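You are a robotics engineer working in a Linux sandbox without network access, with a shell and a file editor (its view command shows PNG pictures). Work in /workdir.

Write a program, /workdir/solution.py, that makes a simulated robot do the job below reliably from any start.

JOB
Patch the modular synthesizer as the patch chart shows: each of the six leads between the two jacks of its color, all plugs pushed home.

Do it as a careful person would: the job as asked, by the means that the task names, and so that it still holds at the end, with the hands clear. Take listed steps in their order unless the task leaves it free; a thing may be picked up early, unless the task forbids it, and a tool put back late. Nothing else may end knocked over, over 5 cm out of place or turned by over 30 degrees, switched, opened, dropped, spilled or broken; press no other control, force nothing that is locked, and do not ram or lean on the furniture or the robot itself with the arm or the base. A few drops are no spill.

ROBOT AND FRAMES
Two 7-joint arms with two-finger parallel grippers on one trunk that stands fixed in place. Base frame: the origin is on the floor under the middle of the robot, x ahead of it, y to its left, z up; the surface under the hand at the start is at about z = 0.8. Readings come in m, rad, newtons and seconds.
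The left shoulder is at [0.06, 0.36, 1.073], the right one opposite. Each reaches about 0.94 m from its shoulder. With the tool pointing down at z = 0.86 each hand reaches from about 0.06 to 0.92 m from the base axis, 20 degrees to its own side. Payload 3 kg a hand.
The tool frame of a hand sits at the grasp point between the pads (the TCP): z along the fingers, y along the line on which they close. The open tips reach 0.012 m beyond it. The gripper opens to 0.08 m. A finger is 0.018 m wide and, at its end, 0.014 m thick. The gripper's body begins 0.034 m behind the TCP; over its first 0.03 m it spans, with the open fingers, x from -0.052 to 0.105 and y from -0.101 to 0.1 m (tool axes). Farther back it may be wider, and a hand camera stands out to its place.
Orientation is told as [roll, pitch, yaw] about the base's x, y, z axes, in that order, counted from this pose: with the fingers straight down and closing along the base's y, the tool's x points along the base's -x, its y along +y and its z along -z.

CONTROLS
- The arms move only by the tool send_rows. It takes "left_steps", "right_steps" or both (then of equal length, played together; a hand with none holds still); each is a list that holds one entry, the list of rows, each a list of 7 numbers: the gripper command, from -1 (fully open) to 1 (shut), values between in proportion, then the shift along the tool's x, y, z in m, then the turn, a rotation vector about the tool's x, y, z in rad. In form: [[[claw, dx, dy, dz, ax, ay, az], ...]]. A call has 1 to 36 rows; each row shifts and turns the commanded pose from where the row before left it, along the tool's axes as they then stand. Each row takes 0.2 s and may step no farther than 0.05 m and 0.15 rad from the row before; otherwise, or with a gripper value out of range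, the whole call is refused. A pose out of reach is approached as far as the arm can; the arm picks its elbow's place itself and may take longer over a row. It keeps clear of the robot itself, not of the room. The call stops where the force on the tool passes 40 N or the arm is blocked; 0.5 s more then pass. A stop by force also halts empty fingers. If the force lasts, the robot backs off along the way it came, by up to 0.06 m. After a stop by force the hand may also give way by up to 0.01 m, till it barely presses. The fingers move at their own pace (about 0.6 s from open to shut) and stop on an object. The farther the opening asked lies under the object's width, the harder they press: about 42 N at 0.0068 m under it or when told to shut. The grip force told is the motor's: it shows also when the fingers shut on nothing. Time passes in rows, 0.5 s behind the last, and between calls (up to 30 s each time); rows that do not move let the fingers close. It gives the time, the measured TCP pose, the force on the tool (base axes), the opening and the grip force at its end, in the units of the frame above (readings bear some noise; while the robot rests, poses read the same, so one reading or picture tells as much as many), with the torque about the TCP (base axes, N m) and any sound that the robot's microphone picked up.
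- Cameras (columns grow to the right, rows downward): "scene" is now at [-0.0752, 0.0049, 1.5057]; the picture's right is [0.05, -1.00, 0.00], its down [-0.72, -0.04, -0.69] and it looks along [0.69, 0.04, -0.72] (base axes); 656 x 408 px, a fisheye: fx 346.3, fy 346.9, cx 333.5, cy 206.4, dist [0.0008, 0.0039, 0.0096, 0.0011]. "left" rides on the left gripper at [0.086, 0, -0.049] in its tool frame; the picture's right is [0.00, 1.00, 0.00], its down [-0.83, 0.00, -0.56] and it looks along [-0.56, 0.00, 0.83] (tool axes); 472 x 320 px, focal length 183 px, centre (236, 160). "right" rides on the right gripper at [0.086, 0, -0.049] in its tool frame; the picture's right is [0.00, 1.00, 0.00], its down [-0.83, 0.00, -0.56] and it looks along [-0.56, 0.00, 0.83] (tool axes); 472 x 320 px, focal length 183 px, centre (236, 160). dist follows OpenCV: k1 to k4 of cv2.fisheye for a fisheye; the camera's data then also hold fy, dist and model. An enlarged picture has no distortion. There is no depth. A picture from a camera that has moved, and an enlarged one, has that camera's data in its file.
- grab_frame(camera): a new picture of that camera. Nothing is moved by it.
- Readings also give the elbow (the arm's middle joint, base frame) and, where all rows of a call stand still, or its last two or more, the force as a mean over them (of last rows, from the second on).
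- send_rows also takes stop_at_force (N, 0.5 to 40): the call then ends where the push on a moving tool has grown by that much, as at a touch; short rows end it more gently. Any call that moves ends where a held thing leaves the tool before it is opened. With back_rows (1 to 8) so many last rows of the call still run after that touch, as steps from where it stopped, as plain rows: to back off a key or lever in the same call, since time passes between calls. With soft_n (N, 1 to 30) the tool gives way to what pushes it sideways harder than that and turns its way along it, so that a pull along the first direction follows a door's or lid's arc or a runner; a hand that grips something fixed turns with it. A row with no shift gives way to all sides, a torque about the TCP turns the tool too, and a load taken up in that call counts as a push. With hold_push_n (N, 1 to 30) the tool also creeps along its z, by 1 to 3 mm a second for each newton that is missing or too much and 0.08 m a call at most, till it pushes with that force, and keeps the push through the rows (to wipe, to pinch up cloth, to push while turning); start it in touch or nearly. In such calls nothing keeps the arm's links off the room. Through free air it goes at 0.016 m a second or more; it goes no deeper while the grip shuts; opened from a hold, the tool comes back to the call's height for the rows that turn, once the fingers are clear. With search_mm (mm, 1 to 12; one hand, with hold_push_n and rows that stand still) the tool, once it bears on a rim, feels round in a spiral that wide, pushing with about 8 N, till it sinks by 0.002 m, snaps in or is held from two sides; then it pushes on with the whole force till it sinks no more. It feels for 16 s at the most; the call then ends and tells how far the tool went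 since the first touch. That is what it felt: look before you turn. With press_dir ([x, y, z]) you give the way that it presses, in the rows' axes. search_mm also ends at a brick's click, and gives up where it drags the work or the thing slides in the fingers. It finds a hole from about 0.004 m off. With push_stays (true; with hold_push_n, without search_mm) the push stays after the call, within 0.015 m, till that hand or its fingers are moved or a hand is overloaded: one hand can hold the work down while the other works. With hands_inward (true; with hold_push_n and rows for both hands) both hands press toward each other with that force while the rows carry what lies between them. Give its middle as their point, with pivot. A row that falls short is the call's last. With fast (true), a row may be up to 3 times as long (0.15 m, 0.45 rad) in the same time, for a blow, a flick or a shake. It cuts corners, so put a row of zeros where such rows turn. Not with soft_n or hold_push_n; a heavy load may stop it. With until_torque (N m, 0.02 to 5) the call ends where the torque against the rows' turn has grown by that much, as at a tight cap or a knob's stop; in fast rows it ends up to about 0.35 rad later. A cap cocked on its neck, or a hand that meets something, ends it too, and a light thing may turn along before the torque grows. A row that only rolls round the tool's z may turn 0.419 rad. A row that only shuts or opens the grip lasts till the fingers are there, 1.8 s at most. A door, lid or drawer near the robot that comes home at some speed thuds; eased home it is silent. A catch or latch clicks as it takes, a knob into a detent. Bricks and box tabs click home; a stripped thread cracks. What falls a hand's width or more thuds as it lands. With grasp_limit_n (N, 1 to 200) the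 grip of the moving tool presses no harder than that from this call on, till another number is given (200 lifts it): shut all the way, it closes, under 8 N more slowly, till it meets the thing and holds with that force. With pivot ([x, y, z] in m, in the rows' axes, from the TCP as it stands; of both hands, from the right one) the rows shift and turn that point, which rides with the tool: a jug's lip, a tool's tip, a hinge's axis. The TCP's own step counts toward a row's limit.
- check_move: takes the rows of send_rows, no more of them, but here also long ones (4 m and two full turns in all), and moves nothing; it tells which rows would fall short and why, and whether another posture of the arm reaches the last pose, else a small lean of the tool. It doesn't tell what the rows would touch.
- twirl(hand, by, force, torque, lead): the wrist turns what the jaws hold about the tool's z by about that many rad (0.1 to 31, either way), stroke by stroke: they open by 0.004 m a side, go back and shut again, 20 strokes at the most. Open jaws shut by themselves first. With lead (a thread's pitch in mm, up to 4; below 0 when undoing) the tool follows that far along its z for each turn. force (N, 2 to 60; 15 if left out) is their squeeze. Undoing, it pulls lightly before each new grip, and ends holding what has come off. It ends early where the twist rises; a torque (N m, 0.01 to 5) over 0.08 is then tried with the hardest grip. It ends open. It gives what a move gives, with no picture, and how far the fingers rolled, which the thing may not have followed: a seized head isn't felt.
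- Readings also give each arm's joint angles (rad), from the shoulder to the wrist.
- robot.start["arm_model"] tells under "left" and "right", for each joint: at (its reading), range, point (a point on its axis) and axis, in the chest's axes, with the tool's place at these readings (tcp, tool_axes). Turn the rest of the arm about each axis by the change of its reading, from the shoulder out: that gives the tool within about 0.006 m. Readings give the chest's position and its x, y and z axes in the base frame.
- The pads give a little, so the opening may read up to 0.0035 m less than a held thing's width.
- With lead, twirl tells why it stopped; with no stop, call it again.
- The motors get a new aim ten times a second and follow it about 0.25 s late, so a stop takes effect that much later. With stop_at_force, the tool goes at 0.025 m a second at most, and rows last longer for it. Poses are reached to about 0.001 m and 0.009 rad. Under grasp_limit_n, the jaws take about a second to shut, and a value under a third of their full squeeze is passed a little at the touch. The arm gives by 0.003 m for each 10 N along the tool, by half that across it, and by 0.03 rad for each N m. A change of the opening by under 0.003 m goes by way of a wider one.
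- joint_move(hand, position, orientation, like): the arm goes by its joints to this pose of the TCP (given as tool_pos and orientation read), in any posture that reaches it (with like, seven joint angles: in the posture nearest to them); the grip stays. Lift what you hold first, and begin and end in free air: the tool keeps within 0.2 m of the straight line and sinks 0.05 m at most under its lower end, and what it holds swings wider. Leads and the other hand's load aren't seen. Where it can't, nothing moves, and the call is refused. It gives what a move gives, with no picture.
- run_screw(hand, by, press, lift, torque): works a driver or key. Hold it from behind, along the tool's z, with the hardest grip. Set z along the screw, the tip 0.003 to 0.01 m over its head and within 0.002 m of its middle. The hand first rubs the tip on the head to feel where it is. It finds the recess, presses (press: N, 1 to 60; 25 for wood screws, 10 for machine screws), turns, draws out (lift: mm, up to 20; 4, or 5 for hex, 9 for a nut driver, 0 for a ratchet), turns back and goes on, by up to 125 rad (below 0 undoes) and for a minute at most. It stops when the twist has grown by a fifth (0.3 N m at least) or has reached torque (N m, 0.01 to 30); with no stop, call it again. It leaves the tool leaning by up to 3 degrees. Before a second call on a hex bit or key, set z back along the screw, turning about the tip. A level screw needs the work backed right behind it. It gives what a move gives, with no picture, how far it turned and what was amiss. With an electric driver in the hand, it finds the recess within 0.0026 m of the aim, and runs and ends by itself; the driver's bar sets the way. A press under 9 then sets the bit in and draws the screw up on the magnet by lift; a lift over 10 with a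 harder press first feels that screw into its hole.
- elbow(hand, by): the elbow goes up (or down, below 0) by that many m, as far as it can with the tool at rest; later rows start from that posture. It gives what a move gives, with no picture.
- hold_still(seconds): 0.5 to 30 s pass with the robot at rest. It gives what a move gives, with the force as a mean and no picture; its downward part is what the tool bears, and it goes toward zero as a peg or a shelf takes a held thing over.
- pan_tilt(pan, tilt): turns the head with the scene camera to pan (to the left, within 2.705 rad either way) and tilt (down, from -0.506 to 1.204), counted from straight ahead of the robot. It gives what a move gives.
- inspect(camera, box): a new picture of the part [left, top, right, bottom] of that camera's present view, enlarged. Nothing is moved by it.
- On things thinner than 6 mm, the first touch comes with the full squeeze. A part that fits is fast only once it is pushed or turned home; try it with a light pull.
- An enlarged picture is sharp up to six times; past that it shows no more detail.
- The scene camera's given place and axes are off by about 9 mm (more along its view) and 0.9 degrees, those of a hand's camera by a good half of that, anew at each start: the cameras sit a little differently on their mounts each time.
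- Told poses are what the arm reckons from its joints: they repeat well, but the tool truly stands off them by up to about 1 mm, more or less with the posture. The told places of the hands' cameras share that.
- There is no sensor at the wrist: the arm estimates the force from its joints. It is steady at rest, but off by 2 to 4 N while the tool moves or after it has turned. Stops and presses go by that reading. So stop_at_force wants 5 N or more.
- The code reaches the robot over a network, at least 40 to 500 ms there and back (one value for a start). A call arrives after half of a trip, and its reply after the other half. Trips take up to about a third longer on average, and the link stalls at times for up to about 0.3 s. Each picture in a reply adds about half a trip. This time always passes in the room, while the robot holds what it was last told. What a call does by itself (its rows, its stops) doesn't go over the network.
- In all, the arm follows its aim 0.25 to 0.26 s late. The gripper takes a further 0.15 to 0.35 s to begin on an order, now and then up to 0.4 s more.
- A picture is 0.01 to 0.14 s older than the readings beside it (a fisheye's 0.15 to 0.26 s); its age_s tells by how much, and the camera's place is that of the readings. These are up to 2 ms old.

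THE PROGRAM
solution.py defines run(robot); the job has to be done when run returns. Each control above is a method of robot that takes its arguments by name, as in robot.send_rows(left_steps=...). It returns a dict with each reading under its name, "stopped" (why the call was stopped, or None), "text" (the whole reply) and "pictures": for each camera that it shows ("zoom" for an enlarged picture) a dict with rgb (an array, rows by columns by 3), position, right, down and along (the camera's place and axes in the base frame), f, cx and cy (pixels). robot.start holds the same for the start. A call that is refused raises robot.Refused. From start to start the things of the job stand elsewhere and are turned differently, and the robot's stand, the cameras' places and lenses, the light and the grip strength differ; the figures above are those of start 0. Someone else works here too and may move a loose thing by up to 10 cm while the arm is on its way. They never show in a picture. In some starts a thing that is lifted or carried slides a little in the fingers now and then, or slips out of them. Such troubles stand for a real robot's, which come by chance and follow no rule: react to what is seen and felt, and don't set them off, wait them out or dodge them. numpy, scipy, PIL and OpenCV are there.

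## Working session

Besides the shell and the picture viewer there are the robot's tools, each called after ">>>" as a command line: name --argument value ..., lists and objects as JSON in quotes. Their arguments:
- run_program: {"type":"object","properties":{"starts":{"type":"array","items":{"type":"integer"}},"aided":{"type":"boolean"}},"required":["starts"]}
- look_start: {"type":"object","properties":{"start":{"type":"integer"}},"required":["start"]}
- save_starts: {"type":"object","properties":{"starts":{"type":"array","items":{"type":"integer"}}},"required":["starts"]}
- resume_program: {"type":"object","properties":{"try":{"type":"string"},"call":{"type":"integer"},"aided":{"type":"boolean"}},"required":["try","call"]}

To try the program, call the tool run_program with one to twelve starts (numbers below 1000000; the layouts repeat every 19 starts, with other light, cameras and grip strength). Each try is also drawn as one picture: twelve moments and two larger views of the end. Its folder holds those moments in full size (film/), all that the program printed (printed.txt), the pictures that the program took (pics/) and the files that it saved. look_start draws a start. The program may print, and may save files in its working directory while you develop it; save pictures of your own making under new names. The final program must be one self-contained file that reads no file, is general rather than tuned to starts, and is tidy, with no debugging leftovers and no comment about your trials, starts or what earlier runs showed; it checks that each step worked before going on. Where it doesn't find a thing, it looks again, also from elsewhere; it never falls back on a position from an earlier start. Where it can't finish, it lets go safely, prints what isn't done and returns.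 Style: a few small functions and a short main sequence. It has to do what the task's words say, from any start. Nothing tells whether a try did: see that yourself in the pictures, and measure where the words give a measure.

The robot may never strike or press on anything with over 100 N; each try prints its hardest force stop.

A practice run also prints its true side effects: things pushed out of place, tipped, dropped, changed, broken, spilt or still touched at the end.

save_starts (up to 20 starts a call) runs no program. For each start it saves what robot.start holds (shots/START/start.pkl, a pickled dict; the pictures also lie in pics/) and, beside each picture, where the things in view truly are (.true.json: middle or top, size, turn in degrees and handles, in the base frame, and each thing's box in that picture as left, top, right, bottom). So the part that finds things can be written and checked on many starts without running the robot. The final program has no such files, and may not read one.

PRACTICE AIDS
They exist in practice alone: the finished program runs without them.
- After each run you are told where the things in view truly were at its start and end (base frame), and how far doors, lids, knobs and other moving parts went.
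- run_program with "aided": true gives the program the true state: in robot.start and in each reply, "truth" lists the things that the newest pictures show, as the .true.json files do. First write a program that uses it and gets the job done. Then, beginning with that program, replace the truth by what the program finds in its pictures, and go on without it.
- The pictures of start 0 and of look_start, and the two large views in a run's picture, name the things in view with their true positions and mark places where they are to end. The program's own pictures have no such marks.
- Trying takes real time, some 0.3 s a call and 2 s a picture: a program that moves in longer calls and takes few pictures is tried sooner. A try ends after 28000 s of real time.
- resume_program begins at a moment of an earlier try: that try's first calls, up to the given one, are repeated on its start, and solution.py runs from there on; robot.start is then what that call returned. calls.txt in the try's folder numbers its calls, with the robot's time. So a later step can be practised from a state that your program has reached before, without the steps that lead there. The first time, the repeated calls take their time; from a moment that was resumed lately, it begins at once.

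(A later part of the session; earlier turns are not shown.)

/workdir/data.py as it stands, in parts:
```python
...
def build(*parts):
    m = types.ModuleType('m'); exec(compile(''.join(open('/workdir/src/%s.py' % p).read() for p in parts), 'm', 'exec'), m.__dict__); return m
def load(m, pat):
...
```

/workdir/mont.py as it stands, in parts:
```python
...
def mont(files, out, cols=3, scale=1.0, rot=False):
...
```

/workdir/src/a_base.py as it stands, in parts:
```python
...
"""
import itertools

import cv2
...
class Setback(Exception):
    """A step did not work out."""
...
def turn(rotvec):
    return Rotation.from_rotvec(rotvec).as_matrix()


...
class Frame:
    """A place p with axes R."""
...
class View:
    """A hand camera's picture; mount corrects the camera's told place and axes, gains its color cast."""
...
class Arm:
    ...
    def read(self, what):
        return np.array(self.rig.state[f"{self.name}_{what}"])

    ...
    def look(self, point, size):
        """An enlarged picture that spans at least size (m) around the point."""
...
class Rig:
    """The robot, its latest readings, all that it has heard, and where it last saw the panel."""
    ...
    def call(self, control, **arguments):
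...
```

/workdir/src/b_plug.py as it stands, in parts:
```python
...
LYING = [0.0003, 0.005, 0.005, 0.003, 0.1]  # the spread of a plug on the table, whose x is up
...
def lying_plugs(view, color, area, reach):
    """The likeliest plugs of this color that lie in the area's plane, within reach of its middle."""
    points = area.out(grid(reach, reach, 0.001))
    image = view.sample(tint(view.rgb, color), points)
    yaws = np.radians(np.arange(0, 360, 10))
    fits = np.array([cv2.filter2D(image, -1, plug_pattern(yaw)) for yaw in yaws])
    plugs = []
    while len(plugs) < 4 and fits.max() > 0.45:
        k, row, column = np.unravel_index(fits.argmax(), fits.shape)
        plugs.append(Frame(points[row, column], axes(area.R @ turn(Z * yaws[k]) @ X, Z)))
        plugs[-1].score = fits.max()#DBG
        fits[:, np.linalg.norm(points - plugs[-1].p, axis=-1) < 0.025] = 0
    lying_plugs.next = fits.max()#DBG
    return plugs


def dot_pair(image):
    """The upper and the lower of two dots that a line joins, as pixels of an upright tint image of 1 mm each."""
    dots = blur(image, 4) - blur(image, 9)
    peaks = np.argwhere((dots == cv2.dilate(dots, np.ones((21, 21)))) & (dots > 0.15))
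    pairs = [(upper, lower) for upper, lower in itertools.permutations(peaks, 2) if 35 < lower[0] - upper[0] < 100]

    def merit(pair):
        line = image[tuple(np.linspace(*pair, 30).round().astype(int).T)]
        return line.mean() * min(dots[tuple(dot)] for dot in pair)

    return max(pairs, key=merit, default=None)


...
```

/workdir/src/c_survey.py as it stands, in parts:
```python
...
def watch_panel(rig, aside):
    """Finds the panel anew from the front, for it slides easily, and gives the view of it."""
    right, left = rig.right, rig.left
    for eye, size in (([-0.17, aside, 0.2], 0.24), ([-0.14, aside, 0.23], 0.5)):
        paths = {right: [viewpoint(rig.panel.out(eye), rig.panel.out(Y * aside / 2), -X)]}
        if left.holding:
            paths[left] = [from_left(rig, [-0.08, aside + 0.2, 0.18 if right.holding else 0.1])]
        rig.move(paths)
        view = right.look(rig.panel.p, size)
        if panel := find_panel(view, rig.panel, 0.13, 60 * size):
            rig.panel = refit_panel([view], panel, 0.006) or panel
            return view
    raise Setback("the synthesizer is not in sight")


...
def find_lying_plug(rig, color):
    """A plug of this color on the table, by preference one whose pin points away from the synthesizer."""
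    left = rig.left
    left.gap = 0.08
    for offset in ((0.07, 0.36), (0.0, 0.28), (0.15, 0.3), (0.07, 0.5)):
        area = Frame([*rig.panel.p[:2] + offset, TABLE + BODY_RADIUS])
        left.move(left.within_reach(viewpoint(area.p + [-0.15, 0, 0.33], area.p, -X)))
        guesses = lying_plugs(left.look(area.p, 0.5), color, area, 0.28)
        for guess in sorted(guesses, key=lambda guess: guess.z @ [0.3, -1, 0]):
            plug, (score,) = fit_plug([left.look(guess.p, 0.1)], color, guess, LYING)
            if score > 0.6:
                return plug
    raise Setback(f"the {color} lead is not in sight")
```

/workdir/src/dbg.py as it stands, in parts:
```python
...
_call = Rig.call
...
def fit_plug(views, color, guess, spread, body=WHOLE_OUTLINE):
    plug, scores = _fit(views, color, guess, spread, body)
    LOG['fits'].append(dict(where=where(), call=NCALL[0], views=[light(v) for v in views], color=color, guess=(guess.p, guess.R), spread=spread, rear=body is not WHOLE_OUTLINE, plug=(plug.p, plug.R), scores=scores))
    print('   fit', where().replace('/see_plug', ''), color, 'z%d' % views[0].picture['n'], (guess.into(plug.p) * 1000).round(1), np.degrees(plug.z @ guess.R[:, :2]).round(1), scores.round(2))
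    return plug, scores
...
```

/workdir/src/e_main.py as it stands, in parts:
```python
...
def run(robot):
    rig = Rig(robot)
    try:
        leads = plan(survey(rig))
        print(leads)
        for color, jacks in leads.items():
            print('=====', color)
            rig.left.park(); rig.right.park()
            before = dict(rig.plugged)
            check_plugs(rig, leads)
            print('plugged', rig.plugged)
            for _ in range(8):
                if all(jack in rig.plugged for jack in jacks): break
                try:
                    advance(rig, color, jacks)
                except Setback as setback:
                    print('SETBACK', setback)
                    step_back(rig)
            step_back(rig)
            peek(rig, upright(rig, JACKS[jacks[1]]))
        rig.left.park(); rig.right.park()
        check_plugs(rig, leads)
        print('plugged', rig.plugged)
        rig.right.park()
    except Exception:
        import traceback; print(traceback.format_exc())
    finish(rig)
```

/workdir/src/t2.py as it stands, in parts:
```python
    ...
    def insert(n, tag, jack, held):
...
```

>>> run_program --starts '[19,32,25]'

```text
start 19: the program ran to its end; ended at 485 s after 398 calls; force stops 0; side effects: msyn purple b is still touched; picture: runs/015_start19/film.png
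truly, at the start (base frame, m): green patch lead middle [0.599, 0.134, 0.803]; green plug middle [0.587, 0.273, 0.806], turned -177.0 degrees; green plug middle [0.6, -0.006, 0.806], turned -177.0 degrees; orange patch lead middle [0.628, 0.136, 0.803]; orange plug middle [0.616, 0.275, 0.806], turned -177.0 degrees; orange plug middle [0.63, -0.003, 0.806], turned -177.0 degrees; red patch lead middle [0.664, 0.124, 0.803]; red plug middle [0.65, 0.263, 0.806], turned -176.0 degrees; red plug middle [0.667, -0.015, 0.806], turned -176.0 degrees; purple patch lead middle [0.712, 0.122, 0.803]; purple plug middle [0.705, 0.262, 0.806], turned -179.0 degrees; purple plug middle [0.709, -0.017, 0.806], turned -179.0 degrees; yellow patch lead middle [0.752, 0.129, 0.803]; yellow plug middle [0.754, 0.269, 0.806], turned 177.0 degrees; yellow plug middle [0.74, -0.01, 0.806], turned 177.0 degrees; blue patch lead middle [0.816, 0.161, 0.803]
truly, at the end (base frame, m): green patch lead middle [0.599, 0.134, 0.803]; green plug middle [0.587, 0.273, 0.806], turned -177.0 degrees; green plug middle [0.6, -0.006, 0.806], turned -177.0 degrees; orange patch lead middle [0.628, 0.136, 0.803]; orange plug middle [0.616, 0.275, 0.806], turned -177.0 degrees; orange plug middle [0.63, -0.003, 0.806], turned -177.0 degrees; red patch lead middle [0.664, 0.124, 0.803]; red plug middle [0.65, 0.263, 0.806], turned -176.0 degrees; red plug middle [0.667, -0.015, 0.806], turned -176.0 degrees; purple patch lead middle [0.551, 0.032, 0.818]; purple plug middle [0.54, 0.037, 0.679], turned -177.0 degrees; purple plug middle [0.561, -0.003, 0.947], turned -176.0 degrees; yellow patch lead middle [0.752, 0.129, 0.803]; yellow plug middle [0.754, 0.269, 0.806], turned 177.0 degrees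; yellow plug middle [0.741, -0.01, 0.806], turned 178.0 degrees; blue patch lead middle [0.816, 0.161, 0.803]
h_right red #358 t 436.3
   fit catch_with_right/catch red z108 [ 4.2 28.3 40.9] [-0.9 -5. ] [0.07 0.55]
SETBACK the red plug is not where it was expected
-- catch_with_right red #364 t 442.0
   fit catch_with_right/catch red z110 [ 1.3 27.5 41.8] [ 5.2 -2.1] [0.08 0.53]
SETBACK the red plug is not where it was expected
-- catch_with_right red #370 t 447.6
   fit catch_with_right/catch red z112 [ 4.  28.2 40.2] [-1.6 -6.3] [0.07 0.56]
SETBACK the red plug is not where it was expected
-- catch_with_right red #376 t 453.1
   fit catch_with_right/catch red z114 [ 4.5 27.2 45.1] [-0.8 -3.2] [0.07 0.53]
SETBACK the red plug is not where it was expected
-- catch_with_right red #382 t 458.7
   fit catch_with_right/catch red z116 [ 4.3 24.2 47.6] [-1.6 -4.2] [0.07 0.56]
SETBACK the red plug is not where it was expected
-- check_plugs #393 t 476.2
panel score 0.7002641
   jacks [8] [-0.368 -0.16   0.085  6.077]
   panel [0.6458, -0.2071, 0.8404] 1.25
plugged {}
END t 485.1 calls 398 zooms 119

start 32: the program ran to its end; ended at 136 s after 111 calls; force stops 0; side effects: msyn purple b is still touched; picture: runs/015_start32/film.png
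truly, at the start (base frame, m): green patch lead middle [0.537, 0.001, 0.803]; green plug middle [0.535, 0.14, 0.806], turned 179.0 degrees; green plug middle [0.529, -0.139, 0.806], turned 179.0 degrees; orange patch lead middle [0.575, 0.02, 0.803]; orange plug middle [0.575, 0.16, 0.806], turned 178.0 degrees; orange plug middle [0.565, -0.119, 0.806], turned 178.0 degrees; red patch lead middle [0.62, 0.05, 0.803]; red plug middle [0.622, 0.19, 0.806], turned 177.0 degrees; red plug middle [0.608, -0.089, 0.806], turned 177.0 degrees; purple patch lead middle [0.665, 0.045, 0.803]; purple plug middle [0.658, 0.184, 0.806], turned -180.0 degrees; purple plug middle [0.661, -0.095, 0.806], turned -180.0 degrees; yellow patch lead middle [0.698, 0.036, 0.803]; yellow plug middle [0.696, 0.176, 0.806], turned 179.0 degrees; yellow plug middle [0.69, -0.103, 0.806], turned 179.0 degrees; blue patch lead middle [0.739, 0.048, 0.803]
truly, at the end (base frame, m): green patch lead middle [0.537, 0.001, 0.803]; green plug middle [0.535, 0.14, 0.806], turned 179.0 degrees; green plug middle [0.529, -0.139, 0.806], turned 179.0 degrees; orange patch lead middle [0.575, 0.02, 0.803]; orange plug middle [0.575, 0.16, 0.806], turned 178.0 degrees; orange plug middle [0.565, -0.119, 0.806], turned 178.0 degrees; red patch lead middle [0.62, 0.05, 0.803]; red plug middle [0.622, 0.19, 0.806], turned 177.0 degrees; red plug middle [0.608, -0.089, 0.806], turned 177.0 degrees; purple patch lead middle [0.37, 0.292, 0.996]; purple plug middle [0.375, 0.27, 0.86], turned -89.0 degrees; purple plug middle [0.429, 0.301, 1.091], turned -91.0 degrees; yellow patch lead middle [0.698, 0.036, 0.803]; yellow plug middle [0.696, 0.176, 0.806], turned 179.0 degrees; yellow plug middle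 [0.69, -0.103, 0.806], turned 179.0 degrees; blue patch lead middle [0.739, 0.048, 0.803]
tr(self.robot, control)(**arguments)
           ~~~~~~~~~~~~^^
Refused: it found no way there; nothing moved

The above exception was the direct cause of the following exception:

Traceback (most recent call last):
  File "solution.py", line 768, in run
    rig.left.park(); rig.right.park()
    ~~~~~~~~~~~~~^^
  File "solution.py", line 139, in park
    self.rig.call("joint_move", hand=self.name, position=goal.p.tolist(), orientation=[0, 0, 0], like=self.posture)
    ~~~~~~~~~~~~~^^^^^^^^^^^^^^^^^^^^^^^^^^^^^^^^^^^^^^^^^^^^^^^^^^^^^^^^^^^^^^^^^^^^^^^^^^^^^^^^^^^^^^^^^^^^^^^^^^
  File "solution.py", line 804, in call
    r = _call(self, control, **a)
  File "solution.py", line 171, in call
    raise Setback(str(refusal)) from refusal
<run_path>.Setback: it found no way there; nothing moved

END t 136.0 calls 111 zooms 33

start 25: the program ran to its end; ended at 650 s after 425 calls; force stops 0; side effects: msyn orange b is still touched; picture: runs/015_start25/film.png
truly, at the start (base frame, m): green patch lead middle [0.635, -0.05, 0.803]; green plug middle [0.634, 0.089, 0.806], turned 178.0 degrees; green plug middle [0.625, -0.189, 0.806], turned 178.0 degrees; orange patch lead middle [0.691, -0.044, 0.803]; orange plug middle [0.691, 0.096, 0.806], turned 178.0 degrees; orange plug middle [0.68, -0.183, 0.806], turned 178.0 degrees; red patch lead middle [0.731, -0.038, 0.803]; red plug middle [0.722, 0.102, 0.806], turned -178.0 degrees; red plug middle [0.73, -0.177, 0.806], turned -178.0 degrees; purple patch lead middle [0.765, 0.004, 0.803]; purple plug middle [0.762, 0.144, 0.806], turned 179.0 degrees; purple plug middle [0.759, -0.135, 0.806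], turned 179.0 degrees; yellow patch lead middle [0.8, -0.028, 0.803]; yellow plug middle [0.798, 0.112, 0.806], turned 179.0 degrees; yellow plug middle [0.792, -0.167, 0.806], turned 179.0 degrees; blue patch lead middle [0.86, 0.002, 0.803]
truly, at the end (base frame, m): green patch lead middle [0.635, -0.05, 0.803]; green plug middle [0.634, 0.089, 0.806], turned 178.0 degrees; green plug middle [0.625, -0.189, 0.806], turned 178.0 degrees; orange patch lead middle [0.598, -0.176, 0.812]; orange plug middle [0.591, -0.176, 0.672], turned 179.0 degrees; orange plug middle [0.603, -0.194, 0.948], turned -178.0 degrees; red patch lead middle [0.731, -0.038, 0.803]; red plug middle [0.722, 0.102, 0.806], turned -178.0 degrees; red plug middle [0.73, -0.177, 0.806], turned -178.0 degrees; purple patch lead middle [0.702, -0.472, 0.926]; purple plug middle [0.673, -0.429, 0.851], turned -177.0 degrees; purple plug middle [0.716, -0.502, 0.851], turned -175.0 degrees; yellow patch lead middle [0.8, -0.028, 0.803]; yellow plug middle [0.798, 0.112, 0.806], turned 179.0 degrees; yellow plug middle [0.792, -0.167, 0.806], turned 179.0 degrees; blue patch lead middle [0.86, 0.002, 0.803]
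ith_right red #391 t 598.9
   fit catch_with_right/catch red z118 [  1.9 -46.9  11.3] [0.4 1. ] [0.22 0.1 ]
SETBACK the red plug is not where it was expected
-- catch_with_right red #397 t 605.3
   fit catch_with_right/catch red z120 [  4.  -46.9  10.2] [-0.8  1.6] [0.23 0.09]
SETBACK the red plug is not where it was expected
-- catch_with_right red #403 t 611.7
   fit catch_with_right/catch red z122 [  3.6 -47.4  10.8] [2.3 0.7] [0.23 0.1 ]
SETBACK the red plug is not where it was expected
-- catch_with_right red #409 t 618.4
   fit catch_with_right/catch red z124 [  2.3 -47.   10.2] [-1.4  1.3] [0.23 0.1 ]
SETBACK the red plug is not where it was expected
-- check_plugs #420 t 640.0
panel score 0.6723729
   jacks [12] [ 0.262 -0.019  0.061  7.223]
   panel [0.6921, -0.3919, 0.8391] 2.22
   fit check_plugs purple z126 [ 0.  -0.1  0.5] [-0.  -0.8] [0.8]
   fit check_plugs purple z126 [-0.1  0.8 -1.5] [ 0. -1.] [0.71]
plugged {6: np.True_, 11: np.True_}
END t 650.3 calls 425 zooms 127
```

```bash
cd /workdir; for s in 19 32 25; do echo "#### $s"; cut -c1-200 runs/015_start$s/printed.txt | awk '/===== blue/{exit} {print}' | head -$([ $s = 25 ] && echo 75 || echo 32); done
```

```text
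#### 19
panel score 0.62875116
(14 0.1) (14 0.1) (14 0.1) (14 0.1) (14 0.1) (8 0.1) (14 0.1) chart misfit 1.0982513 [[0, 9], [5, 13], [1, 7], [2, 10], [4, 12], [6, 11]]
(14 0.1) (14 0.4) (7 0.6) (14 0.5) (8 0.6) (14 0.5) {'purple': [6, 11], 'orange': [13, 5], 'blue': [12, 4], 'yellow': [1, 7], 'green': [10, 2], 'red': [9, 0]}
===== purple
-- check_plugs #53 t 72.5
panel score 0.6997445
   jacks [8] [-0.434  0.043  0.067  6.495]
   panel [0.646, -0.2068, 0.8404] 1.33
plugged {}
-- pick_up purple #56 t 77.3
   fit pick_up/find_lying_plug purple z17 [ -0.    0.8 -18.4] [-0.   8.9] [0.7]
   fit pick_up purple z18 [-0.2 -1.3  0.8] [0.  0.4] [0.84]
   r [ 0.568 -0.192  1.002] F [-0.1, 1.6, -0.2] gap 0.0799 q [0.5, 0.0, -0.1, 2.3, -0.1, 0.8, 0.4] el [0.14, -0.33, 1.39]
   l [ 0.712 -0.123  1.083] F [-2.3, -2.4, 0.3] gap 0.0108 q [0.2, 0.8, 0.6, 1.1, 0.0, 1.0, -1.0] el [0.32, 0.26, 1.24]
-- catch_with_right purple #66 t 96.0
   fit catch_with_right/catch purple z19 [ 2.3 33.2 -8. ] [-1.6  0.2] [0.1  0.66]
SETBACK the purple plug is not where it was expected
-- catch_with_right purple #72 t 104.2
   fit catch_with_right/catch purple z21 [ 1.3 32.9 -7.4] [-2.8  0.8] [0.1  0.66]
SETBACK the purple plug is not where it was expected
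-- catch_with_right purple #78 t 109.8
   fit catch_with_right/catch purple z23 [ 1.  33.6 -6.6] [-2.5 -2.6] [0.1  0.65]
SETBACK the purple plug is not where it was expected
-- catch_with_right purple #84 t 115.5
   fit catch_with_right/catch purple z25 [ 0.8 33.1 -7.2] [-2.3  0.7] [0.1  0.65]
SETBACK the purple plug is not where it was expected
-- catch_with_right purple #90 t 121.1
   fit catch_with_right/catch purple z27 [ 0.7 33.5 -7.4] [-2.2 -1.6] [0.1  0.66]
SETBACK the purple plug is not where it was expected
-- catch_with_right purple #96 t 126.8
   fit catch_with_right/catch purple z29 [ 1.1 32.9 -6.9] [-2.5  0.2] [0.1  0.66]
SETBACK the purple plug is not where it was expected
#### 32
panel score 0.7021378
(14 0.1) (14 0.1) (14 0.1) (14 0.1) (14 0.1) (10 0.2) (14 0.2) chart misfit 0.7342224 [[0, 9], [5, 13], [1, 7], [2, 10], [4, 12], [6, 11]]
(14 0.2) (14 0.3) (7 0.4) (14 0.3) (10 0.3) (14 0.4) {'purple': [6, 11], 'orange': [13, 5], 'blue': [12, 4], 'yellow': [1, 7], 'green': [10, 2], 'red': [9, 0]}
===== purple
-- check_plugs #53 t 69.6
panel score 0.7181776
   jacks [12] [-0.127  0.418 -0.169  7.606]
   panel [0.5782, -0.3351, 0.8405] 7.13
plugged {}
-- pick_up purple #56 t 73.2
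   fit pick_up/find_lying_plug purple z17 [  0.1   0.4 -12.4] [0.  9.3] [0.7]
   fit pick_up purple z18 [-0.1 -0.7 -7.4] [-0.  1.] [0.84]
   r [ 0.499 -0.334  1.002] F [-0.7, -0.7, 0.4] gap 0.0799 q [0.2, -0.3, -0.1, 2.6, 0.0, 0.7, 0.0] el [0.05, -0.37, 1.4]
   l [ 0.656 -0.203  1.086] F [-1.6, 0.3, -0.7] gap 0.0103 q [0.1, 0.9, 1.0, 1.1, -0.5, 1.0, -0.6] el [0.33, 0.25, 1.22]
-- catch_with_right purple #66 t 91.7
   fit catch_with_right/catch purple z19 [ 3.   3.8 18.6] [-1.6  1. ] [0.04 0.67]
SETBACK the purple plug is not where it was expected
-- catch_with_right purple #72 t 99.7
   fit catch_with_right/catch purple z21 [ 3.  14.8 -3.9] [-0.2 -1.3] [0.06 0.65]
SETBACK the purple plug is not where it was expected
-- catch_with_right purple #78 t 104.9
   fit catch_with_right/catch purple z23 [ 2.5 13.7 -0.8] [-0.8  1.7] [0.05 0.68]
SETBACK the purple plug is not where it was expected
-- catch_with_right purple #84 t 110.1
   fit catch_with_right/catch purple z25 [ 2.9 14.3 -1. ] [-0.5 -0.1] [0.06 0.66]
SETBACK the purple plug is not where it was expected
-- catch_with_right purple #90 t 115.3
   fit catch_with_right/catch purple z27 [ 2.5 14.2 -0.7] [-1.2  1.1] [0.05 0.66]
SETBACK the purple plug is not where it was expected
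-- catch_with_right purple #96 t 120.6
   fit catch_with_right/catch purple z29 [ 2.4 13.7 -0.3] [-1.5  3.1] [0.05 0.66]
SETBACK the purple plug is not where it was expected
#### 25
panel score 0.7234763
(14 0.1) (14 0.1) (14 0.1) (14 0.1) (14 0.2) (8 0.2) (14 0.2) chart misfit 0.8831024 [[0, 9], [5, 13], [1, 7], [2, 10], [4, 12], [6, 11]]
(14 0.2) (14 0.4) (7 0.6) (14 0.6) (8 0.5) (14 0.5) {'purple': [6, 11], 'orange': [13, 5], 'blue': [12, 4], 'yellow': [1, 7], 'green': [10, 2], 'red': [9, 0]}
===== purple
-- check_plugs #53 t 81.8
panel score 0.71586317
   jacks [14] [-0.092 -0.217  0.087  7.13 ]
   panel [0.6919, -0.3917, 0.8391] 2.23
plugged {}
-- pick_up purple #56 t 85.9
   fit pick_up/find_lying_plug purple z17 [ -0.    0.  -13.8] [ 0.1 10.9] [0.72]
   fit pick_up purple z18 [-0.2  0.2 -6.3] [0.1 1.5] [0.81]
   #64 pick_up/take send_rows ['left hand out of reach, approached as far as the arm can: row 6 (row 6: the arm is stretched; short by 0.005 m and 0.0 rad)']
SETBACK the hand missed the plug
-- pick_up purple #67 t 107.4
   fit pick_up/find_lying_plug purple z20 [-0.  -1.  -2.4] [-0.1  0.1] [0.8]
   fit pick_up purple z21 [-0.3 -0.2  0.9] [ 0.1 -0.6] [0.84]
   r [ 0.596 -0.38   1.041] F [-1.1, 0.4, 2.2] gap 0.08 q [0.2, -0.1, -0.2, 2.2, -0.0, 0.8, -0.0] el [0.12, -0.37, 1.39]
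   l [0.765 0.034 1.083] F [-2.8, -0.9, -1.3] gap 0.0109 q [-0.0, 0.7, 0.6, 1.2, 0.1, 1.1, -1.2] el [0.32, 0.33, 1.27]
-- catch_with_right purple #77 t 127.7
   fit catch_with_right/catch purple z22 [-1.6 -4.4 -2.1] [-3.1 -1.9] [0.73 0.85]
   fit catch_with_right/catch purple z24 [-0.1  0.1  0.3] [0.4 1.4] [0.78 0.97]
   r [ 0.712 -0.176  0.942] F [2.8, -1.0, 2.6] gap 0.0109 q [-0.5, 0.6, 0.8, 2.0, -2.1, 0.5, 1.9] el [0.28, -0.42, 1.31]
   l [ 0.706 -0.015  1.082] F [-1.1, -0.8, 1.2] gap 0.0109 q [-0.2, 0.6, 0.8, 1.6, 0.4, 0.8, -1.4] el [0.29, 0.35, 1.3]
-- plug_in purple 6 #89 t 144.9
   jacks [1, 6] [-0.32   0.746  0.204 -0.829]
   fit plug_in/measure purple z26 [ 0.2  1.1 -0.8] [-0.5  0.7] [0.52 0.49]
   jacks [1, 6] [ 0.015 -0.363  0.032  0.573]
   fit plug_in/measure purple z28 [0.4 0.8 0.3] [ 0.2 -1.4] [0.63 0.45]
   #99 plug_in/push_home send_rows ['heard: snap']
   pushed [ 0.145  1.005 12.911] [ 1.  -2.3 24.6]
   r [ 0.627 -0.506  0.882] F [0.1, -3.4, 1.9] gap 0.017 q [-1.5, 0.9, 1.1, 2.2, -2.5, 0.2, 1.5] el [0.15, -0.63, 1.23]
   l [ 0.66  -0.301  0.941] F [-2.5, -0.6, 0.4] gap 0.0109 q [0.5, 1.2, 0.5, 0.8, 0.2, 0.7, -1.0] el [0.31, 0.16, 1.11]
-- hand_over purple 6 #102 t 168.8
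   fit hand_over purple z30 [-0.4  1.  -0.7] [-0.4 -1. ] [0.93 0.48]
   r [ 0.581 -0.407  0.955] F [0.4, -0.2, -0.1] gap 0.0109 q [-1.5, 0.8, 1.4, 2.1, -0.5, 1.2, 0.3] el [0.17, -0.59, 1.28]
   l [ 0.576 -0.236  0.988] F [-4.1, -4.8, 1.0] gap 0.0298 q [-0.1, 1.1, 1.1, 1.6, 0.7, 0.3, -1.4] el [0.36, 0.3, 1.19]
-- plug_in purple 11 #110 t 184.3
   jacks [8, 7] [ 0.009 -0.18   0.12   1.202]
   fit plug_in/measure purple z32 [ 1.1 -0.2 -0.4] [0.3 0.8] [0.8  0.47]
   peek z34 [-0.1  1.1  2.3]
   jacks [6, 6] [-0.065  0.21   0.158  0.214]
   fit plug_in/measure purple z35 [0.  0.2 0.4] [0.9 0. ] [0.63 0.47]
   #120 plug_in/push_home send_rows ["stopped in row 6 (right hand): the force on the tool changed by as much as was asked; the commanded pose now lies on the row's lin"]
   #121 plug_in/push_home send_rows ['the right tool went since the first touch: [0.0007, 0.0004, -0.0113]', 'heard: snap', 'stopped in row 3 (right hand): it sank and bears again, or is held from two
   pushed [-0.409  0.741 14.272] [-2.8 -4.1 17.5]
   peek z37 [ 1.7 -3.   0.1]
   peek z38 [ 3.5 -1.7 -1.3]
   r [ 0.629 -0.431  0.886] F [3.5, -1.7, -1.3] gap 0.017 q [-1.3, 0.7, 1.1, 2.2, -1.1, 0.6, 0.5] el [0.2, -0.55, 1.3]
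   l [ 0.626 -0.236  0.941] F [-3.6, -1.4, -0.3] gap 0.0298 q [0.3, 0.9, 0.6, 1.4, 0.3, 0.4, -1.2] el [0.32, 0.23, 1.21]
   peek z39 [ 2.9  0.1 -1.1]
===== orange
-- check_plugs #136 t 226.7
panel score 0.66974884
   jacks [12] [ 0.462 -0.609  0.058  4.914]
   panel [0.692, -0.3919, 0.8391] 2.18
   fit check_plugs purple z40 [-0.  -0.3  0.5] [ 0.  -1.2] [0.81]
   fit check_plugs purple z40 [-0.1  0.7 -1.2] [-0.4 -0.7] [0.71]
plugged {6: np.True_, 11: np.True_}
-- pick_up orange #139 t 230.8
   fit pick_up/find_lying_plug orange z42 [  0.3  -1.  -18.1] [-0.1 12.1] [0.86]
   fit pick_up orange z43 [-0.3 -0.1  1.7] [-0.   0.2] [0.87]
   r [ 0.612 -0.379  0.999] F [1.0, 0.7, 0.3] gap 0.017 q [0.2, 0.0, -0.2, 2.2, -0.0, 0.7, -0.0] el [0.16, -0.36, 1.39]
   l [ 0.643 -0.258  1.077] F [-0.8, 0.6, 1.0] gap 0.0106 q [0.5, 1.0, 0.6, 0.8, -0.1, 1.1, -0.7] el [0.31, 0.18, 1.19]
-- catch_with_right orange #149 t 254.3
   fit catch_with_right/catch orange z44 [ -1.5 -19.1 -11.9] [ 0.9 -0.1] [0.07 0.63]
SETBACK the orange plug is not where it was expected
-- catch_with_right orange #155 t 264.9
   fit catch_with_right/catch orange z46 [ -0.8 -18.6  -9. ] [ 0.3 -1.1] [0.08 0.6 ]
SETBACK the orange plug is not where it was expected
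-- catch_with_right orange #161 t 271.3
   fit catch_with_right/catch orange z48 [ -1.1  -0.3 -53.2] [-1.3 -1.5] [0.09 0.66]
SETBACK the orange plug is not where it was expected
-- catch_with_right orange #167 t 277.7
   fit catch_with_right/catch orange z50 [ -1.  -18.7  -9.1] [-0.1 -0.1] [0.08 0.61]
```

```bash
cd /workdir && cat > lg.py <<'E'
import glob, pickle, sys, types, cv2, numpy as np
np.set_printoptions(precision=3, suppress=True, linewidth=200)
class Run:
    def __init__(s, name):
        s.dir = glob.glob('/workdir/runs/' + name)[0]; s.name = s.dir.split('/')[-1]; s.log = pickle.load(open(s.dir + '/log.pkl', 'rb'))
        s.zooms = sorted(glob.glob(s.dir + '/pics/*zoom.png'), key=lambda f: int(f.split('/')[-1].split('_')[0]))
        s.zooms = s.zooms[len(s.zooms) - s.log['calls'][-1]['zoom'] - 1:]
    def view(s, m, v):
        V = m.View(dict(v['picture'], rgb=cv2.imread(s.zooms[v['n']])[..., ::-1]), np.zeros(6), v['gains']); V.eye = m.Frame(*v['eye']); return V
def runs(pat): return [Run(d.split('/')[-2]) for d in sorted(glob.glob('/workdir/runs/' + pat + '/log.pkl'))]
if __name__ == '__main__':
    r = Run(sys.argv[2])
    if sys.argv[1] == 'c':
        for c in r.log['calls']:
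            if int(sys.argv[3]) <= c['n'] <= int(sys.argv[4]) and c['control'] not in ('inspect', 'hold_still'):
                print(c['n'], c['t'], c['where'][-22:], c['control'][:5], *[f"{h[0]} {np.array(c[h + '_tool_pos'])} F{c[h + '_ft_force']} g{c[h + '_finger_gap']} q{np.round(c[h + '_joint angles'], 1)}" for h in (sys.argv[5:] or ['left', 'right'])])
    else:  # z RUN cols scale n n-m ...
        from mont import mont
        ns = [n for a in sys.argv[5:] for n in range(int(a.split('-')[0]), int(a.split('-')[-1]) + 1)]
        ims = []
        for n in ns:
            im = cv2.imread(r.zooms[n])[::-1, ::-1].copy(); cv2.putText(im, 'z%d' % n, (3, 20), 0, 0.7, (0, 255, 255), 2); ims.append(im)
        mont(ims, '/workdir/my/a.png', int(sys.argv[3]), float(sys.argv[4]))
E
python lg.py c 015_start25 126 137 | cut -c1-260; python lg.py c 015_start32 105 112 | cut -c1-260; python lg.py z 015_start25 4 0.7 15 16 22 23 26-30 32-38 40
```

```text
127 207.9 plug_in/back_out send_ l [ 0.625 -0.236  0.941] F[-3.9, -1.4, -0.4] g0.0298 q[ 0.3  0.9  0.6  1.4  0.3  0.4 -1.2] r [ 0.628 -0.43   0.886] F[3.8, -1.8, -1.6] g0.017 q[-1.3  0.7  1.1  2.2 -1.1  0.6  0.5]
130 211.4 step_back send_ l [ 0.625 -0.236  0.98 ] F[-3.3, -1.0, 0.6] g0.0298 q[ 0.3  0.9  0.6  1.4  0.3  0.5 -1.1] r [ 0.597 -0.432  0.926] F[3.0, 0.4, -1.4] g0.017 q[-1.5  0.6  1.3  2.3 -0.9  0.6  0.5]
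133 217.1 park send_ l [0.42  0.301 1.099] F[-1.0, -5.7, -1.1] g0.0298 q[-0.2 -0.6  0.3  2.6  0.2  1.2 -0. ] r [ 0.597 -0.432  0.926] F[3.2, -2.3, 1.8] g0.017 q[-1.5  0.6  1.3  2.3 -0.9  0.6  0.5]
134 218.6 park joint l [0.42 0.3  1.1 ] F[-3.1, -5.7, 0.2] g0.0298 q[ 0.1 -0.6  0.1  2.6  0.   1.2  0.1] r [ 0.597 -0.432  0.926] F[3.0, -1.8, 1.3] g0.017 q[-1.5  0.6  1.3  2.3 -0.9  0.6  0.5]
135 221.1 park send_ l [0.42 0.3  1.1 ] F[-2.7, -5.4, 0.4] g0.0298 q[ 0.1 -0.6  0.1  2.6  0.   1.2  0.1] r [ 0.419 -0.598  1.099] F[2.7, 0.0, 0.0] g0.017 q[-2.4  0.9  2.1  2.3 -0.8  1.4  0. ]
136 226.7 park joint l [0.42 0.3  1.1 ] F[-2.2, -4.8, -1.4] g0.0298 q[ 0.1 -0.6  0.1  2.6  0.   1.2  0.1] r [ 0.42 -0.6   1.1 ] F[1.9, -1.4, -1.3] g0.017 q[-0.1 -0.4 -0.5  2.4 -0.2  1.1 -0.4]
137 229.6 heck_plugs/watch_panel send_ l [0.42  0.3   1.101] F[-2.8, -5.2, 0.2] g0.0298 q[ 0.1 -0.6  0.1  2.6  0.   1.2  0.1] r [ 0.611 -0.378  0.999] F[2.6, 0.4, 1.0] g0.017 q[ 0.2  0.  -0.2  2.2 -0.   0.7 -0. ]
108 131.1 step_back send_ l [ 0.568 -0.023  1.185] F[-0.9, 0.0, -0.6] g0.0103 q[-0.8  0.5  1.6  1.9 -0.2  0.9 -0.7] r [ 0.459 -0.129  0.98 ] F[1.2, -1.6, 1.3] g0.06 q[-0.7 -0.6  1.3  2.9 -0.3 -0.4  1. ]
109 132.6 step_back send_ l [ 0.567 -0.023  1.225] F[-1.3, -1.2, -1.2] g0.0103 q[-0.8  0.5  1.6  1.8 -0.2  1.  -0.7] r [ 0.459 -0.13   1.02 ] F[0.5, -1.7, 0.7] g0.06 q[-0.5 -0.6  1.   2.9 -0.3 -0.2  0.9]
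110 136.0 park send_ l [0.42  0.301 1.101] F[0.4, -0.5, -0.4] g0.0103 q[-2.2  0.8  2.5  2.5 -0.5  1.3  0.6] r [ 0.459 -0.129  1.02 ] F[0.6, -1.7, 1.7] g0.06 q[-0.5 -0.6  1.   2.9 -0.3 -0.2  0.9]
```

View /workdir/my/a.png

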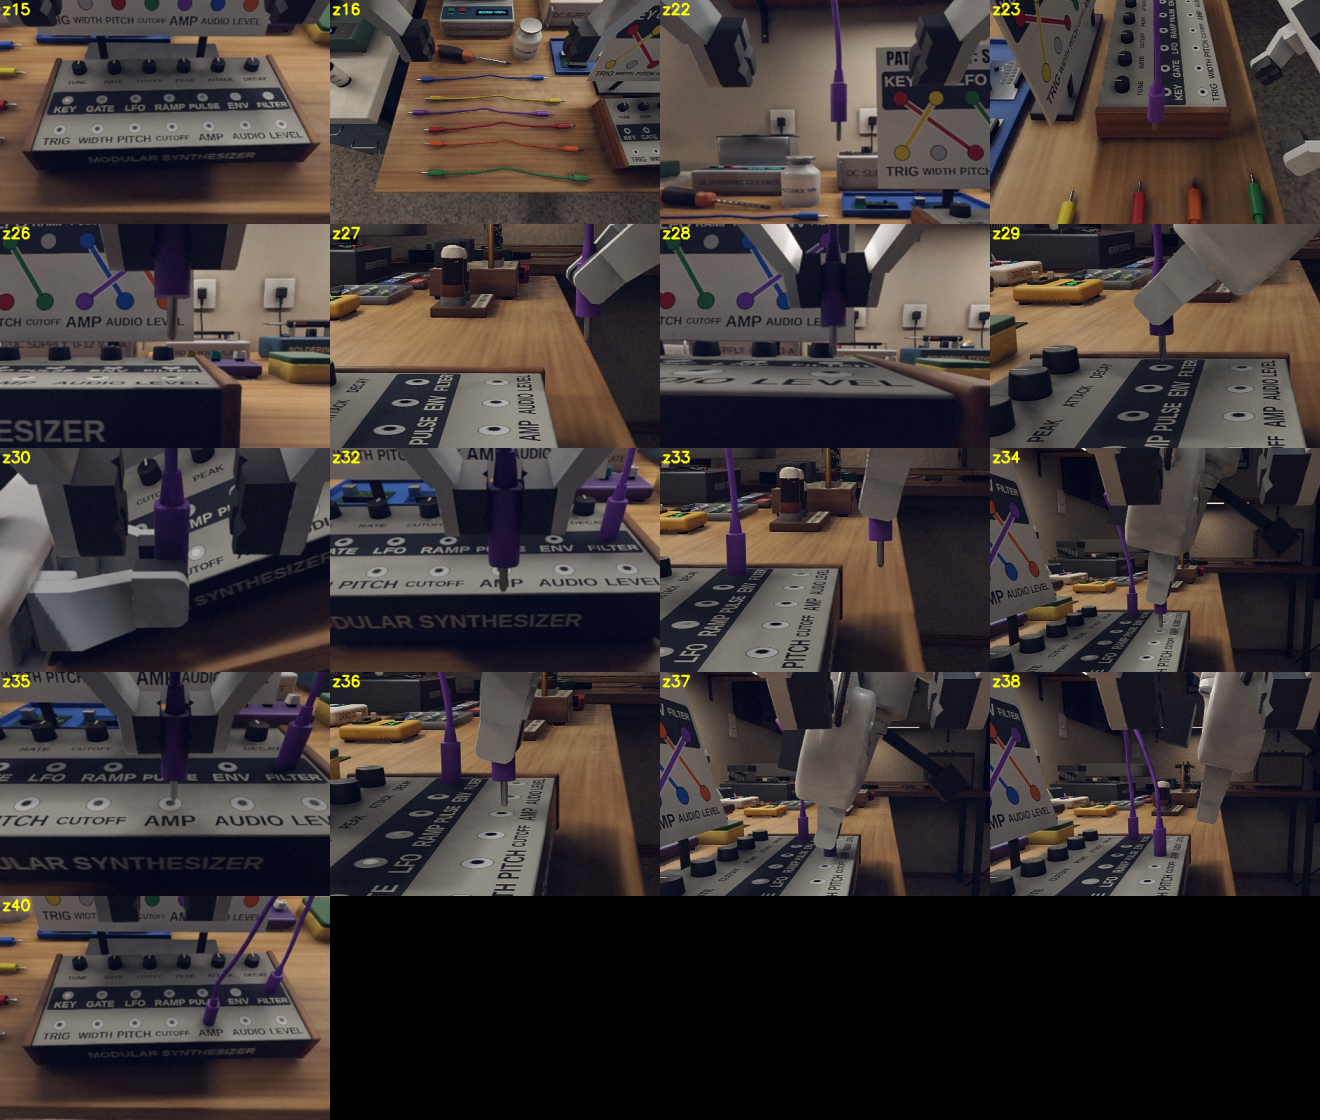

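```bash
cd /workdir && python - <<'E'
s = open('src/c_survey.py').read()
old = s[s.index("        guesses = lying_plugs"):s.index('    raise Setback(f"the {color} lead is not in sight")')]
new = '''        fits = [fit_lying_plug(left.look(guess.p, 0.1), color, guess)
                for guess in lying_plugs(left.look(area.p, 0.5), color, area, 0.28)]
        if plugs := [plug for plug, score in fits if score > 0.62]:
            return max(plugs, key=lambda plug: plug.z @ [-0.3, 1, 0])
'''
s = s.replace(old, new).replace("60 * size", "round(50 * size)")
open('src/c_survey.py', 'w').write(s)
s = open('src/b_plug.py').read()
s = s.replace("< 0.025] = 0", "< 0.035] = 0")
s = s.replace('''def dot_pair(image):''', '''def fit_lying_plug(view, color, guess):
    """The plug on the table near the guess, whichever way round it lies, and its score."""
    fits = [fit_plug([view], color, guess @ Frame(np.zeros(3), turn(X * angle)), LYING) for angle in (0, np.pi)]
    return max(((plug, score) for plug, (score,) in fits), key=lambda fit: fit[1])


def dot_pair(image):''')
open('src/b_plug.py', 'w').write(s)
s = open('src/a_base.py').read()
s = s.replace('''        self.rig.call("joint_move", hand=self.name, position=goal.p.tolist(), orientation=[0, 0, 0], like=self.posture)
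''', '''        with contextlib.suppress(Setback):
            self.rig.call("joint_move", hand=self.name, position=goal.p.tolist(), orientation=[0, 0, 0], like=self.posture)
''').replace("import itertools\n", "import contextlib\nimport itertools\n")
open('src/a_base.py', 'w').write(s)
s = open('src/e_main.py').read()
s = s.replace('''                    print('SETBACK', setback)
''', '''                    print('SETBACK', setback); fails += 1; assert fails < 4
''').replace("    rig = Rig(robot)\n", "    rig = Rig(robot); fails = 0\n")
open('src/e_main.py', 'w').write(s)
s = open('src/dbg.py').read()
s = s.replace("    r = _call(self, control, **a)\n", "    try: r = _call(self, control, **a)\n    except Setback as e: print('   REFUSED #%d' % NCALL[0], control, e); raise\n")
open('src/dbg.py', 'w').write(s)
E
python mk.py dbg; python my/fake.py 0.69 -0.39 | tail -3 | cut -c1-200; cat > my/t.py <<'E'
import sys; sys.path.insert(0,'/workdir')
from lg import *
from data import build
m=build('a_base','b_panel','b_plug')
for r in runs('015*'):
    for f in r.log['fits']:
        if 'find_lying' in f['where']:
            g=m.Frame(*f['guess']); p,s=m.fit_lying_plug(r.view(m,f['views'][0]),f['color'],g); print(r.name,f['color'],f['scores'],s,p.p,p.z)
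E
python my/t.py
```

```text
859 lines
   #435 park joint_move ['']
END t 614.2 calls 435 zooms 133
                                                                                                                                                                                                        
015_start19 purple [0.7] 0.82051855 [ 0.71 -0.02  0.81] [ 0.01 -1.    0.  ]
015_start25 purple [0.72] 0.92539185 [ 0.76 -0.13  0.81] [-0.01 -1.   -0.  ]
015_start25 purple [0.8] 0.8006013 [0.76 0.14 0.81] [ 0.  1. -0.]
015_start25 orange [0.86] 1.0088084 [ 0.68 -0.18  0.81] [-0.05 -1.    0.  ]
015_start32 purple [0.7] 0.8793735 [ 0.66 -0.09  0.81] [-0. -1.  0.]
```

>>> run_program --starts '[38,51,44]'

```text
start 38: the program ran to its end; ended at 139 s after 99 calls; force stops 0; side effects: msyn purple a is still touched; msyn purple b is still touched; picture: runs/016_start38/film.png
truly, at the start (base frame, m): green patch lead middle [0.599, 0.134, 0.803]; green plug middle [0.587, 0.273, 0.806], turned -177.0 degrees; green plug middle [0.6, -0.006, 0.806], turned -177.0 degrees; orange patch lead middle [0.628, 0.136, 0.803]; orange plug middle [0.617, 0.275, 0.806], turned -177.0 degrees; orange plug middle [0.63, -0.003, 0.806], turned -177.0 degrees; red patch lead middle [0.664, 0.124, 0.803]; red plug middle [0.65, 0.263, 0.806], turned -176.0 degrees; red plug middle [0.667, -0.016, 0.806], turned -176.0 degrees; purple patch lead middle [0.712, 0.122, 0.803]; purple plug middle [0.705, 0.261, 0.806], turned -179.0 degrees; purple plug middle [0.709, -0.018, 0.806], turned -179.0 degrees; yellow patch lead middle [0.752, 0.129, 0.803]; yellow plug middle [0.754, 0.268, 0.806], turned 177.0 degrees; yellow plug middle [0.74, -0.01, 0.806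], turned 177.0 degrees; blue patch lead middle [0.817, 0.161, 0.803]
truly, at the end (base frame, m): green patch lead middle [0.599, 0.134, 0.803]; green plug middle [0.587, 0.273, 0.806], turned -177.0 degrees; green plug middle [0.6, -0.006, 0.806], turned -177.0 degrees; orange patch lead middle [0.628, 0.136, 0.803]; orange plug middle [0.617, 0.275, 0.806], turned -177.0 degrees; orange plug middle [0.63, -0.003, 0.806], turned -177.0 degrees; red patch lead middle [0.664, 0.124, 0.803]; red plug middle [0.65, 0.263, 0.806], turned -176.0 degrees; red plug middle [0.667, -0.016, 0.806], turned -176.0 degrees; purple patch lead middle [0.614, -0.253, 0.965]; purple plug middle [0.625, -0.137, 0.942], turned -179.0 degrees; purple plug middle [0.585, -0.321, 0.882], turned -172.0 degrees; yellow patch lead middle [0.752, 0.129, 0.803]; yellow plug middle [0.754, 0.268, 0.806], turned 177.0 degrees; yellow plug middle [0.74, -0.01, 0.806], turned 177.0 degrees; blue patch lead middle [0.817, 0.161, 0.803]
6 #95 t 135.4
   jacks [1, 6] [ 0.064  0.063 -0.255  0.578]
   fit plug_in/measure purple z31 [-1.3 -0.7  1.2] [ 0.6 -0.5] [0.25 0.66]
SETBACK the purple plug is not in the hand as it should be
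Traceback (most recent call last):
  File "solution.py", line 782, in run
    advance(rig, color, jacks)
    ~~~~~~~^^^^^^^^^^^^^^^^^^^
  File "solution.py", line 751, in advance
    plug_in(rig, color, free[0])
    ~~~~~~~^^^^^^^^^^^^^^^^^^^^^
  File "solution.py", line 851, in wrapped
    r = f(rig, *a)
  File "solution.py", line 708, in plug_in
    raise Setback(f"the {color} plug is not in the hand as it should be")
<run_path>.Setback: the purple plug is not in the hand as it should be

During handling of the above exception, another exception occurred:

Traceback (most recent call last):
  File "solution.py", line 784, in run
    print('SETBACK', setback); fails += 1; assert fails < 4
                                                  ^^^^^^^^^
AssertionError

END t 138.5 calls 99 zooms 33

start 51: the program ran to its end; ended at 129 s after 86 calls; force stops 0; side effects: msyn purple a is still touched; msyn purple b is still touched; picture: runs/016_start51/film.png
truly, at the start (base frame, m): green patch lead middle [0.537, 0.001, 0.803]; green plug middle [0.535, 0.14, 0.806], turned 179.0 degrees; green plug middle [0.529, -0.139, 0.806], turned 179.0 degrees; orange patch lead middle [0.575, 0.02, 0.803]; orange plug middle [0.575, 0.16, 0.806], turned 178.0 degrees; orange plug middle [0.565, -0.119, 0.806], turned 178.0 degrees; red patch lead middle [0.62, 0.05, 0.803]; red plug middle [0.622, 0.189, 0.806], turned 177.0 degrees; red plug middle [0.608, -0.089, 0.806], turned 177.0 degrees; purple patch lead middle [0.665, 0.044, 0.803]; purple plug middle [0.658, 0.184, 0.806], turned -180.0 degrees; purple plug middle [0.661, -0.095, 0.806], turned -180.0 degrees; yellow patch lead middle [0.698, 0.036, 0.803]; yellow plug middle [0.696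, 0.175, 0.806], turned 179.0 degrees; yellow plug middle [0.69, -0.103, 0.806], turned 179.0 degrees; blue patch lead middle [0.739, 0.047, 0.803]
truly, at the end (base frame, m): green patch lead middle [0.537, 0.001, 0.803]; green plug middle [0.535, 0.14, 0.806], turned 179.0 degrees; green plug middle [0.529, -0.139, 0.806], turned 179.0 degrees; orange patch lead middle [0.575, 0.02, 0.803]; orange plug middle [0.575, 0.16, 0.806], turned 178.0 degrees; orange plug middle [0.565, -0.119, 0.806], turned 178.0 degrees; red patch lead middle [0.62, 0.05, 0.803]; red plug middle [0.622, 0.189, 0.806], turned 177.0 degrees; red plug middle [0.608, -0.089, 0.806], turned 177.0 degrees; purple patch lead middle [0.493, -0.11, 1.011]; purple plug middle [0.472, 0.007, 0.988], turned -174.0 degrees; purple plug middle [0.493, -0.182, 0.927], turned -168.0 degrees; yellow patch lead middle [0.698, 0.036, 0.803]; yellow plug middle [0.696, 0.175, 0.806], turned 179.0 degrees; yellow plug middle [0.69, -0.103, 0.806], turned 179.0 degrees; blue patch lead middle [0.739, 0.047, 0.803]
File "solution.py", line 706, in plug_in
    carry(rig, jack, mouth.shifted(way + Z * 0.02))
    ~~~~~^^^^^^^^^^^^^^^^^^^^^^^^^^^^^^^^^^^^^^^^^^
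  File "solution.py", line 658, in carry
    rig.move({right: [plug @ right.grasp.inverse() for plug in plugs], left: [from_left(rig, place) for place in beside]})
    ~~~~~~~~^^^^^^^^^^^^^^^^^^^^^^^^^^^^^^^^^^^^^^^^^^^^^^^^^^^^^^^^^^^^^^^^^^^^^^^^^^^^^^^^^^^^^^^^^^^^^^^^^^^^^^^^^^^^^^
  File "solution.py", line 822, in move
    try: _move(self, paths, *a, **k)
         ~~~~~^^^^^^^^^^^^^^^^^^^^^^
  File "solution.py", line 194, in move
    raise Setback(f"a move was cut short ({stopped})")
<run_path>.Setback: a move was cut short (None)

During handling of the above exception, another exception occurred:

Traceback (most recent call last):
  File "solution.py", line 784, in run
    print('SETBACK', setback); fails += 1; assert fails < 4
                                                  ^^^^^^^^^
AssertionError

END t 129.2 calls 86 zooms 24

start 44: the program ran to its end; ended at 422 s after 252 calls; force stops 0; side effects: msyn blue a is still touched; msyn blue b is still touched; picture: runs/016_start44/film.png
truly, at the start (base frame, m): green patch lead middle [0.635, -0.05, 0.803]; green plug middle [0.634, 0.09, 0.806], turned 178.0 degrees; green plug middle [0.625, -0.189, 0.806], turned 178.0 degrees; orange patch lead middle [0.691, -0.043, 0.803]; orange plug middle [0.691, 0.096, 0.806], turned 178.0 degrees; orange plug middle [0.68, -0.183, 0.806], turned 178.0 degrees; red patch lead middle [0.731, -0.037, 0.803]; red plug middle [0.721, 0.102, 0.806], turned -178.0 degrees; red plug middle [0.73, -0.177, 0.806], turned -178.0 degrees; purple patch lead middle [0.765, 0.005, 0.803]; purple plug middle [0.762, 0.144, 0.806], turned 179.0 degrees; purple plug middle [0.759, -0.135, 0.806], turned 179.0 degrees; yellow patch lead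 middle [0.8, -0.027, 0.803]; yellow plug middle [0.798, 0.112, 0.806], turned 179.0 degrees; yellow plug middle [0.792, -0.167, 0.806], turned 179.0 degrees; blue patch lead middle [0.86, 0.003, 0.803]
truly, at the end (base frame, m): green patch lead middle [0.635, -0.05, 0.803]; green plug middle [0.634, 0.09, 0.806], turned 178.0 degrees; green plug middle [0.625, -0.189, 0.806], turned 178.0 degrees; orange patch lead middle [0.718, -0.508, 0.91]; orange plug middle [0.715, -0.464, 0.851], turned -178.0 degrees; orange plug middle [0.676, -0.503, 0.851], turned -172.0 degrees; red patch lead middle [0.731, -0.037, 0.803]; red plug middle [0.721, 0.102, 0.806], turned -178.0 degrees; red plug middle [0.73, -0.177, 0.806], turned -178.0 degrees; purple patch lead middle [0.723, -0.459, 0.913]; purple plug middle [0.673, -0.429, 0.851], turned -172.0 degrees; purple plug middle [0.716, -0.501, 0.851], turned -179.0 degrees; yellow patch lead middle [0.8, -0.027, 0.803]; yellow plug middle [0.798, 0.112, 0.806], turned 179.0 degrees; yellow plug middle [0.792, -0.167, 0.806], turned 179.0 degrees; blue patch lead middle [0.639, -0.4, 0.97]
ne 851, in wrapped
    r = f(rig, *a)
  File "solution.py", line 710, in plug_in
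    right.move(*(mouth.shifted(way * part + Z * 0.005) @ right.grasp.inverse() for part in (1, 0)), step=0.006)
    ~~~~~~~~~~^^^^^^^^^^^^^^^^^^^^^^^^^^^^^^^^^^^^^^^^^^^^^^^^^^^^^^^^^^^^^^^^^^^^^^^^^^^^^^^^^^^^^^^^^^^^^^^^^
  File "solution.py", line 134, in move
    self.rig.move({self: path}, **options)
    ~~~~~~~~~~~~~^^^^^^^^^^^^^^^^^^^^^^^^^
  File "solution.py", line 822, in move
    try: _move(self, paths, *a, **k)
         ~~~~~^^^^^^^^^^^^^^^^^^^^^^
  File "solution.py", line 194, in move
    raise Setback(f"a move was cut short ({stopped})")
<run_path>.Setback: a move was cut short (None)

During handling of the above exception, another exception occurred:

Traceback (most recent call last):
  File "solution.py", line 784, in run
    print('SETBACK', setback); fails += 1; assert fails < 4
                                                  ^^^^^^^^^
AssertionError

END t 421.7 calls 252 zooms 83
```

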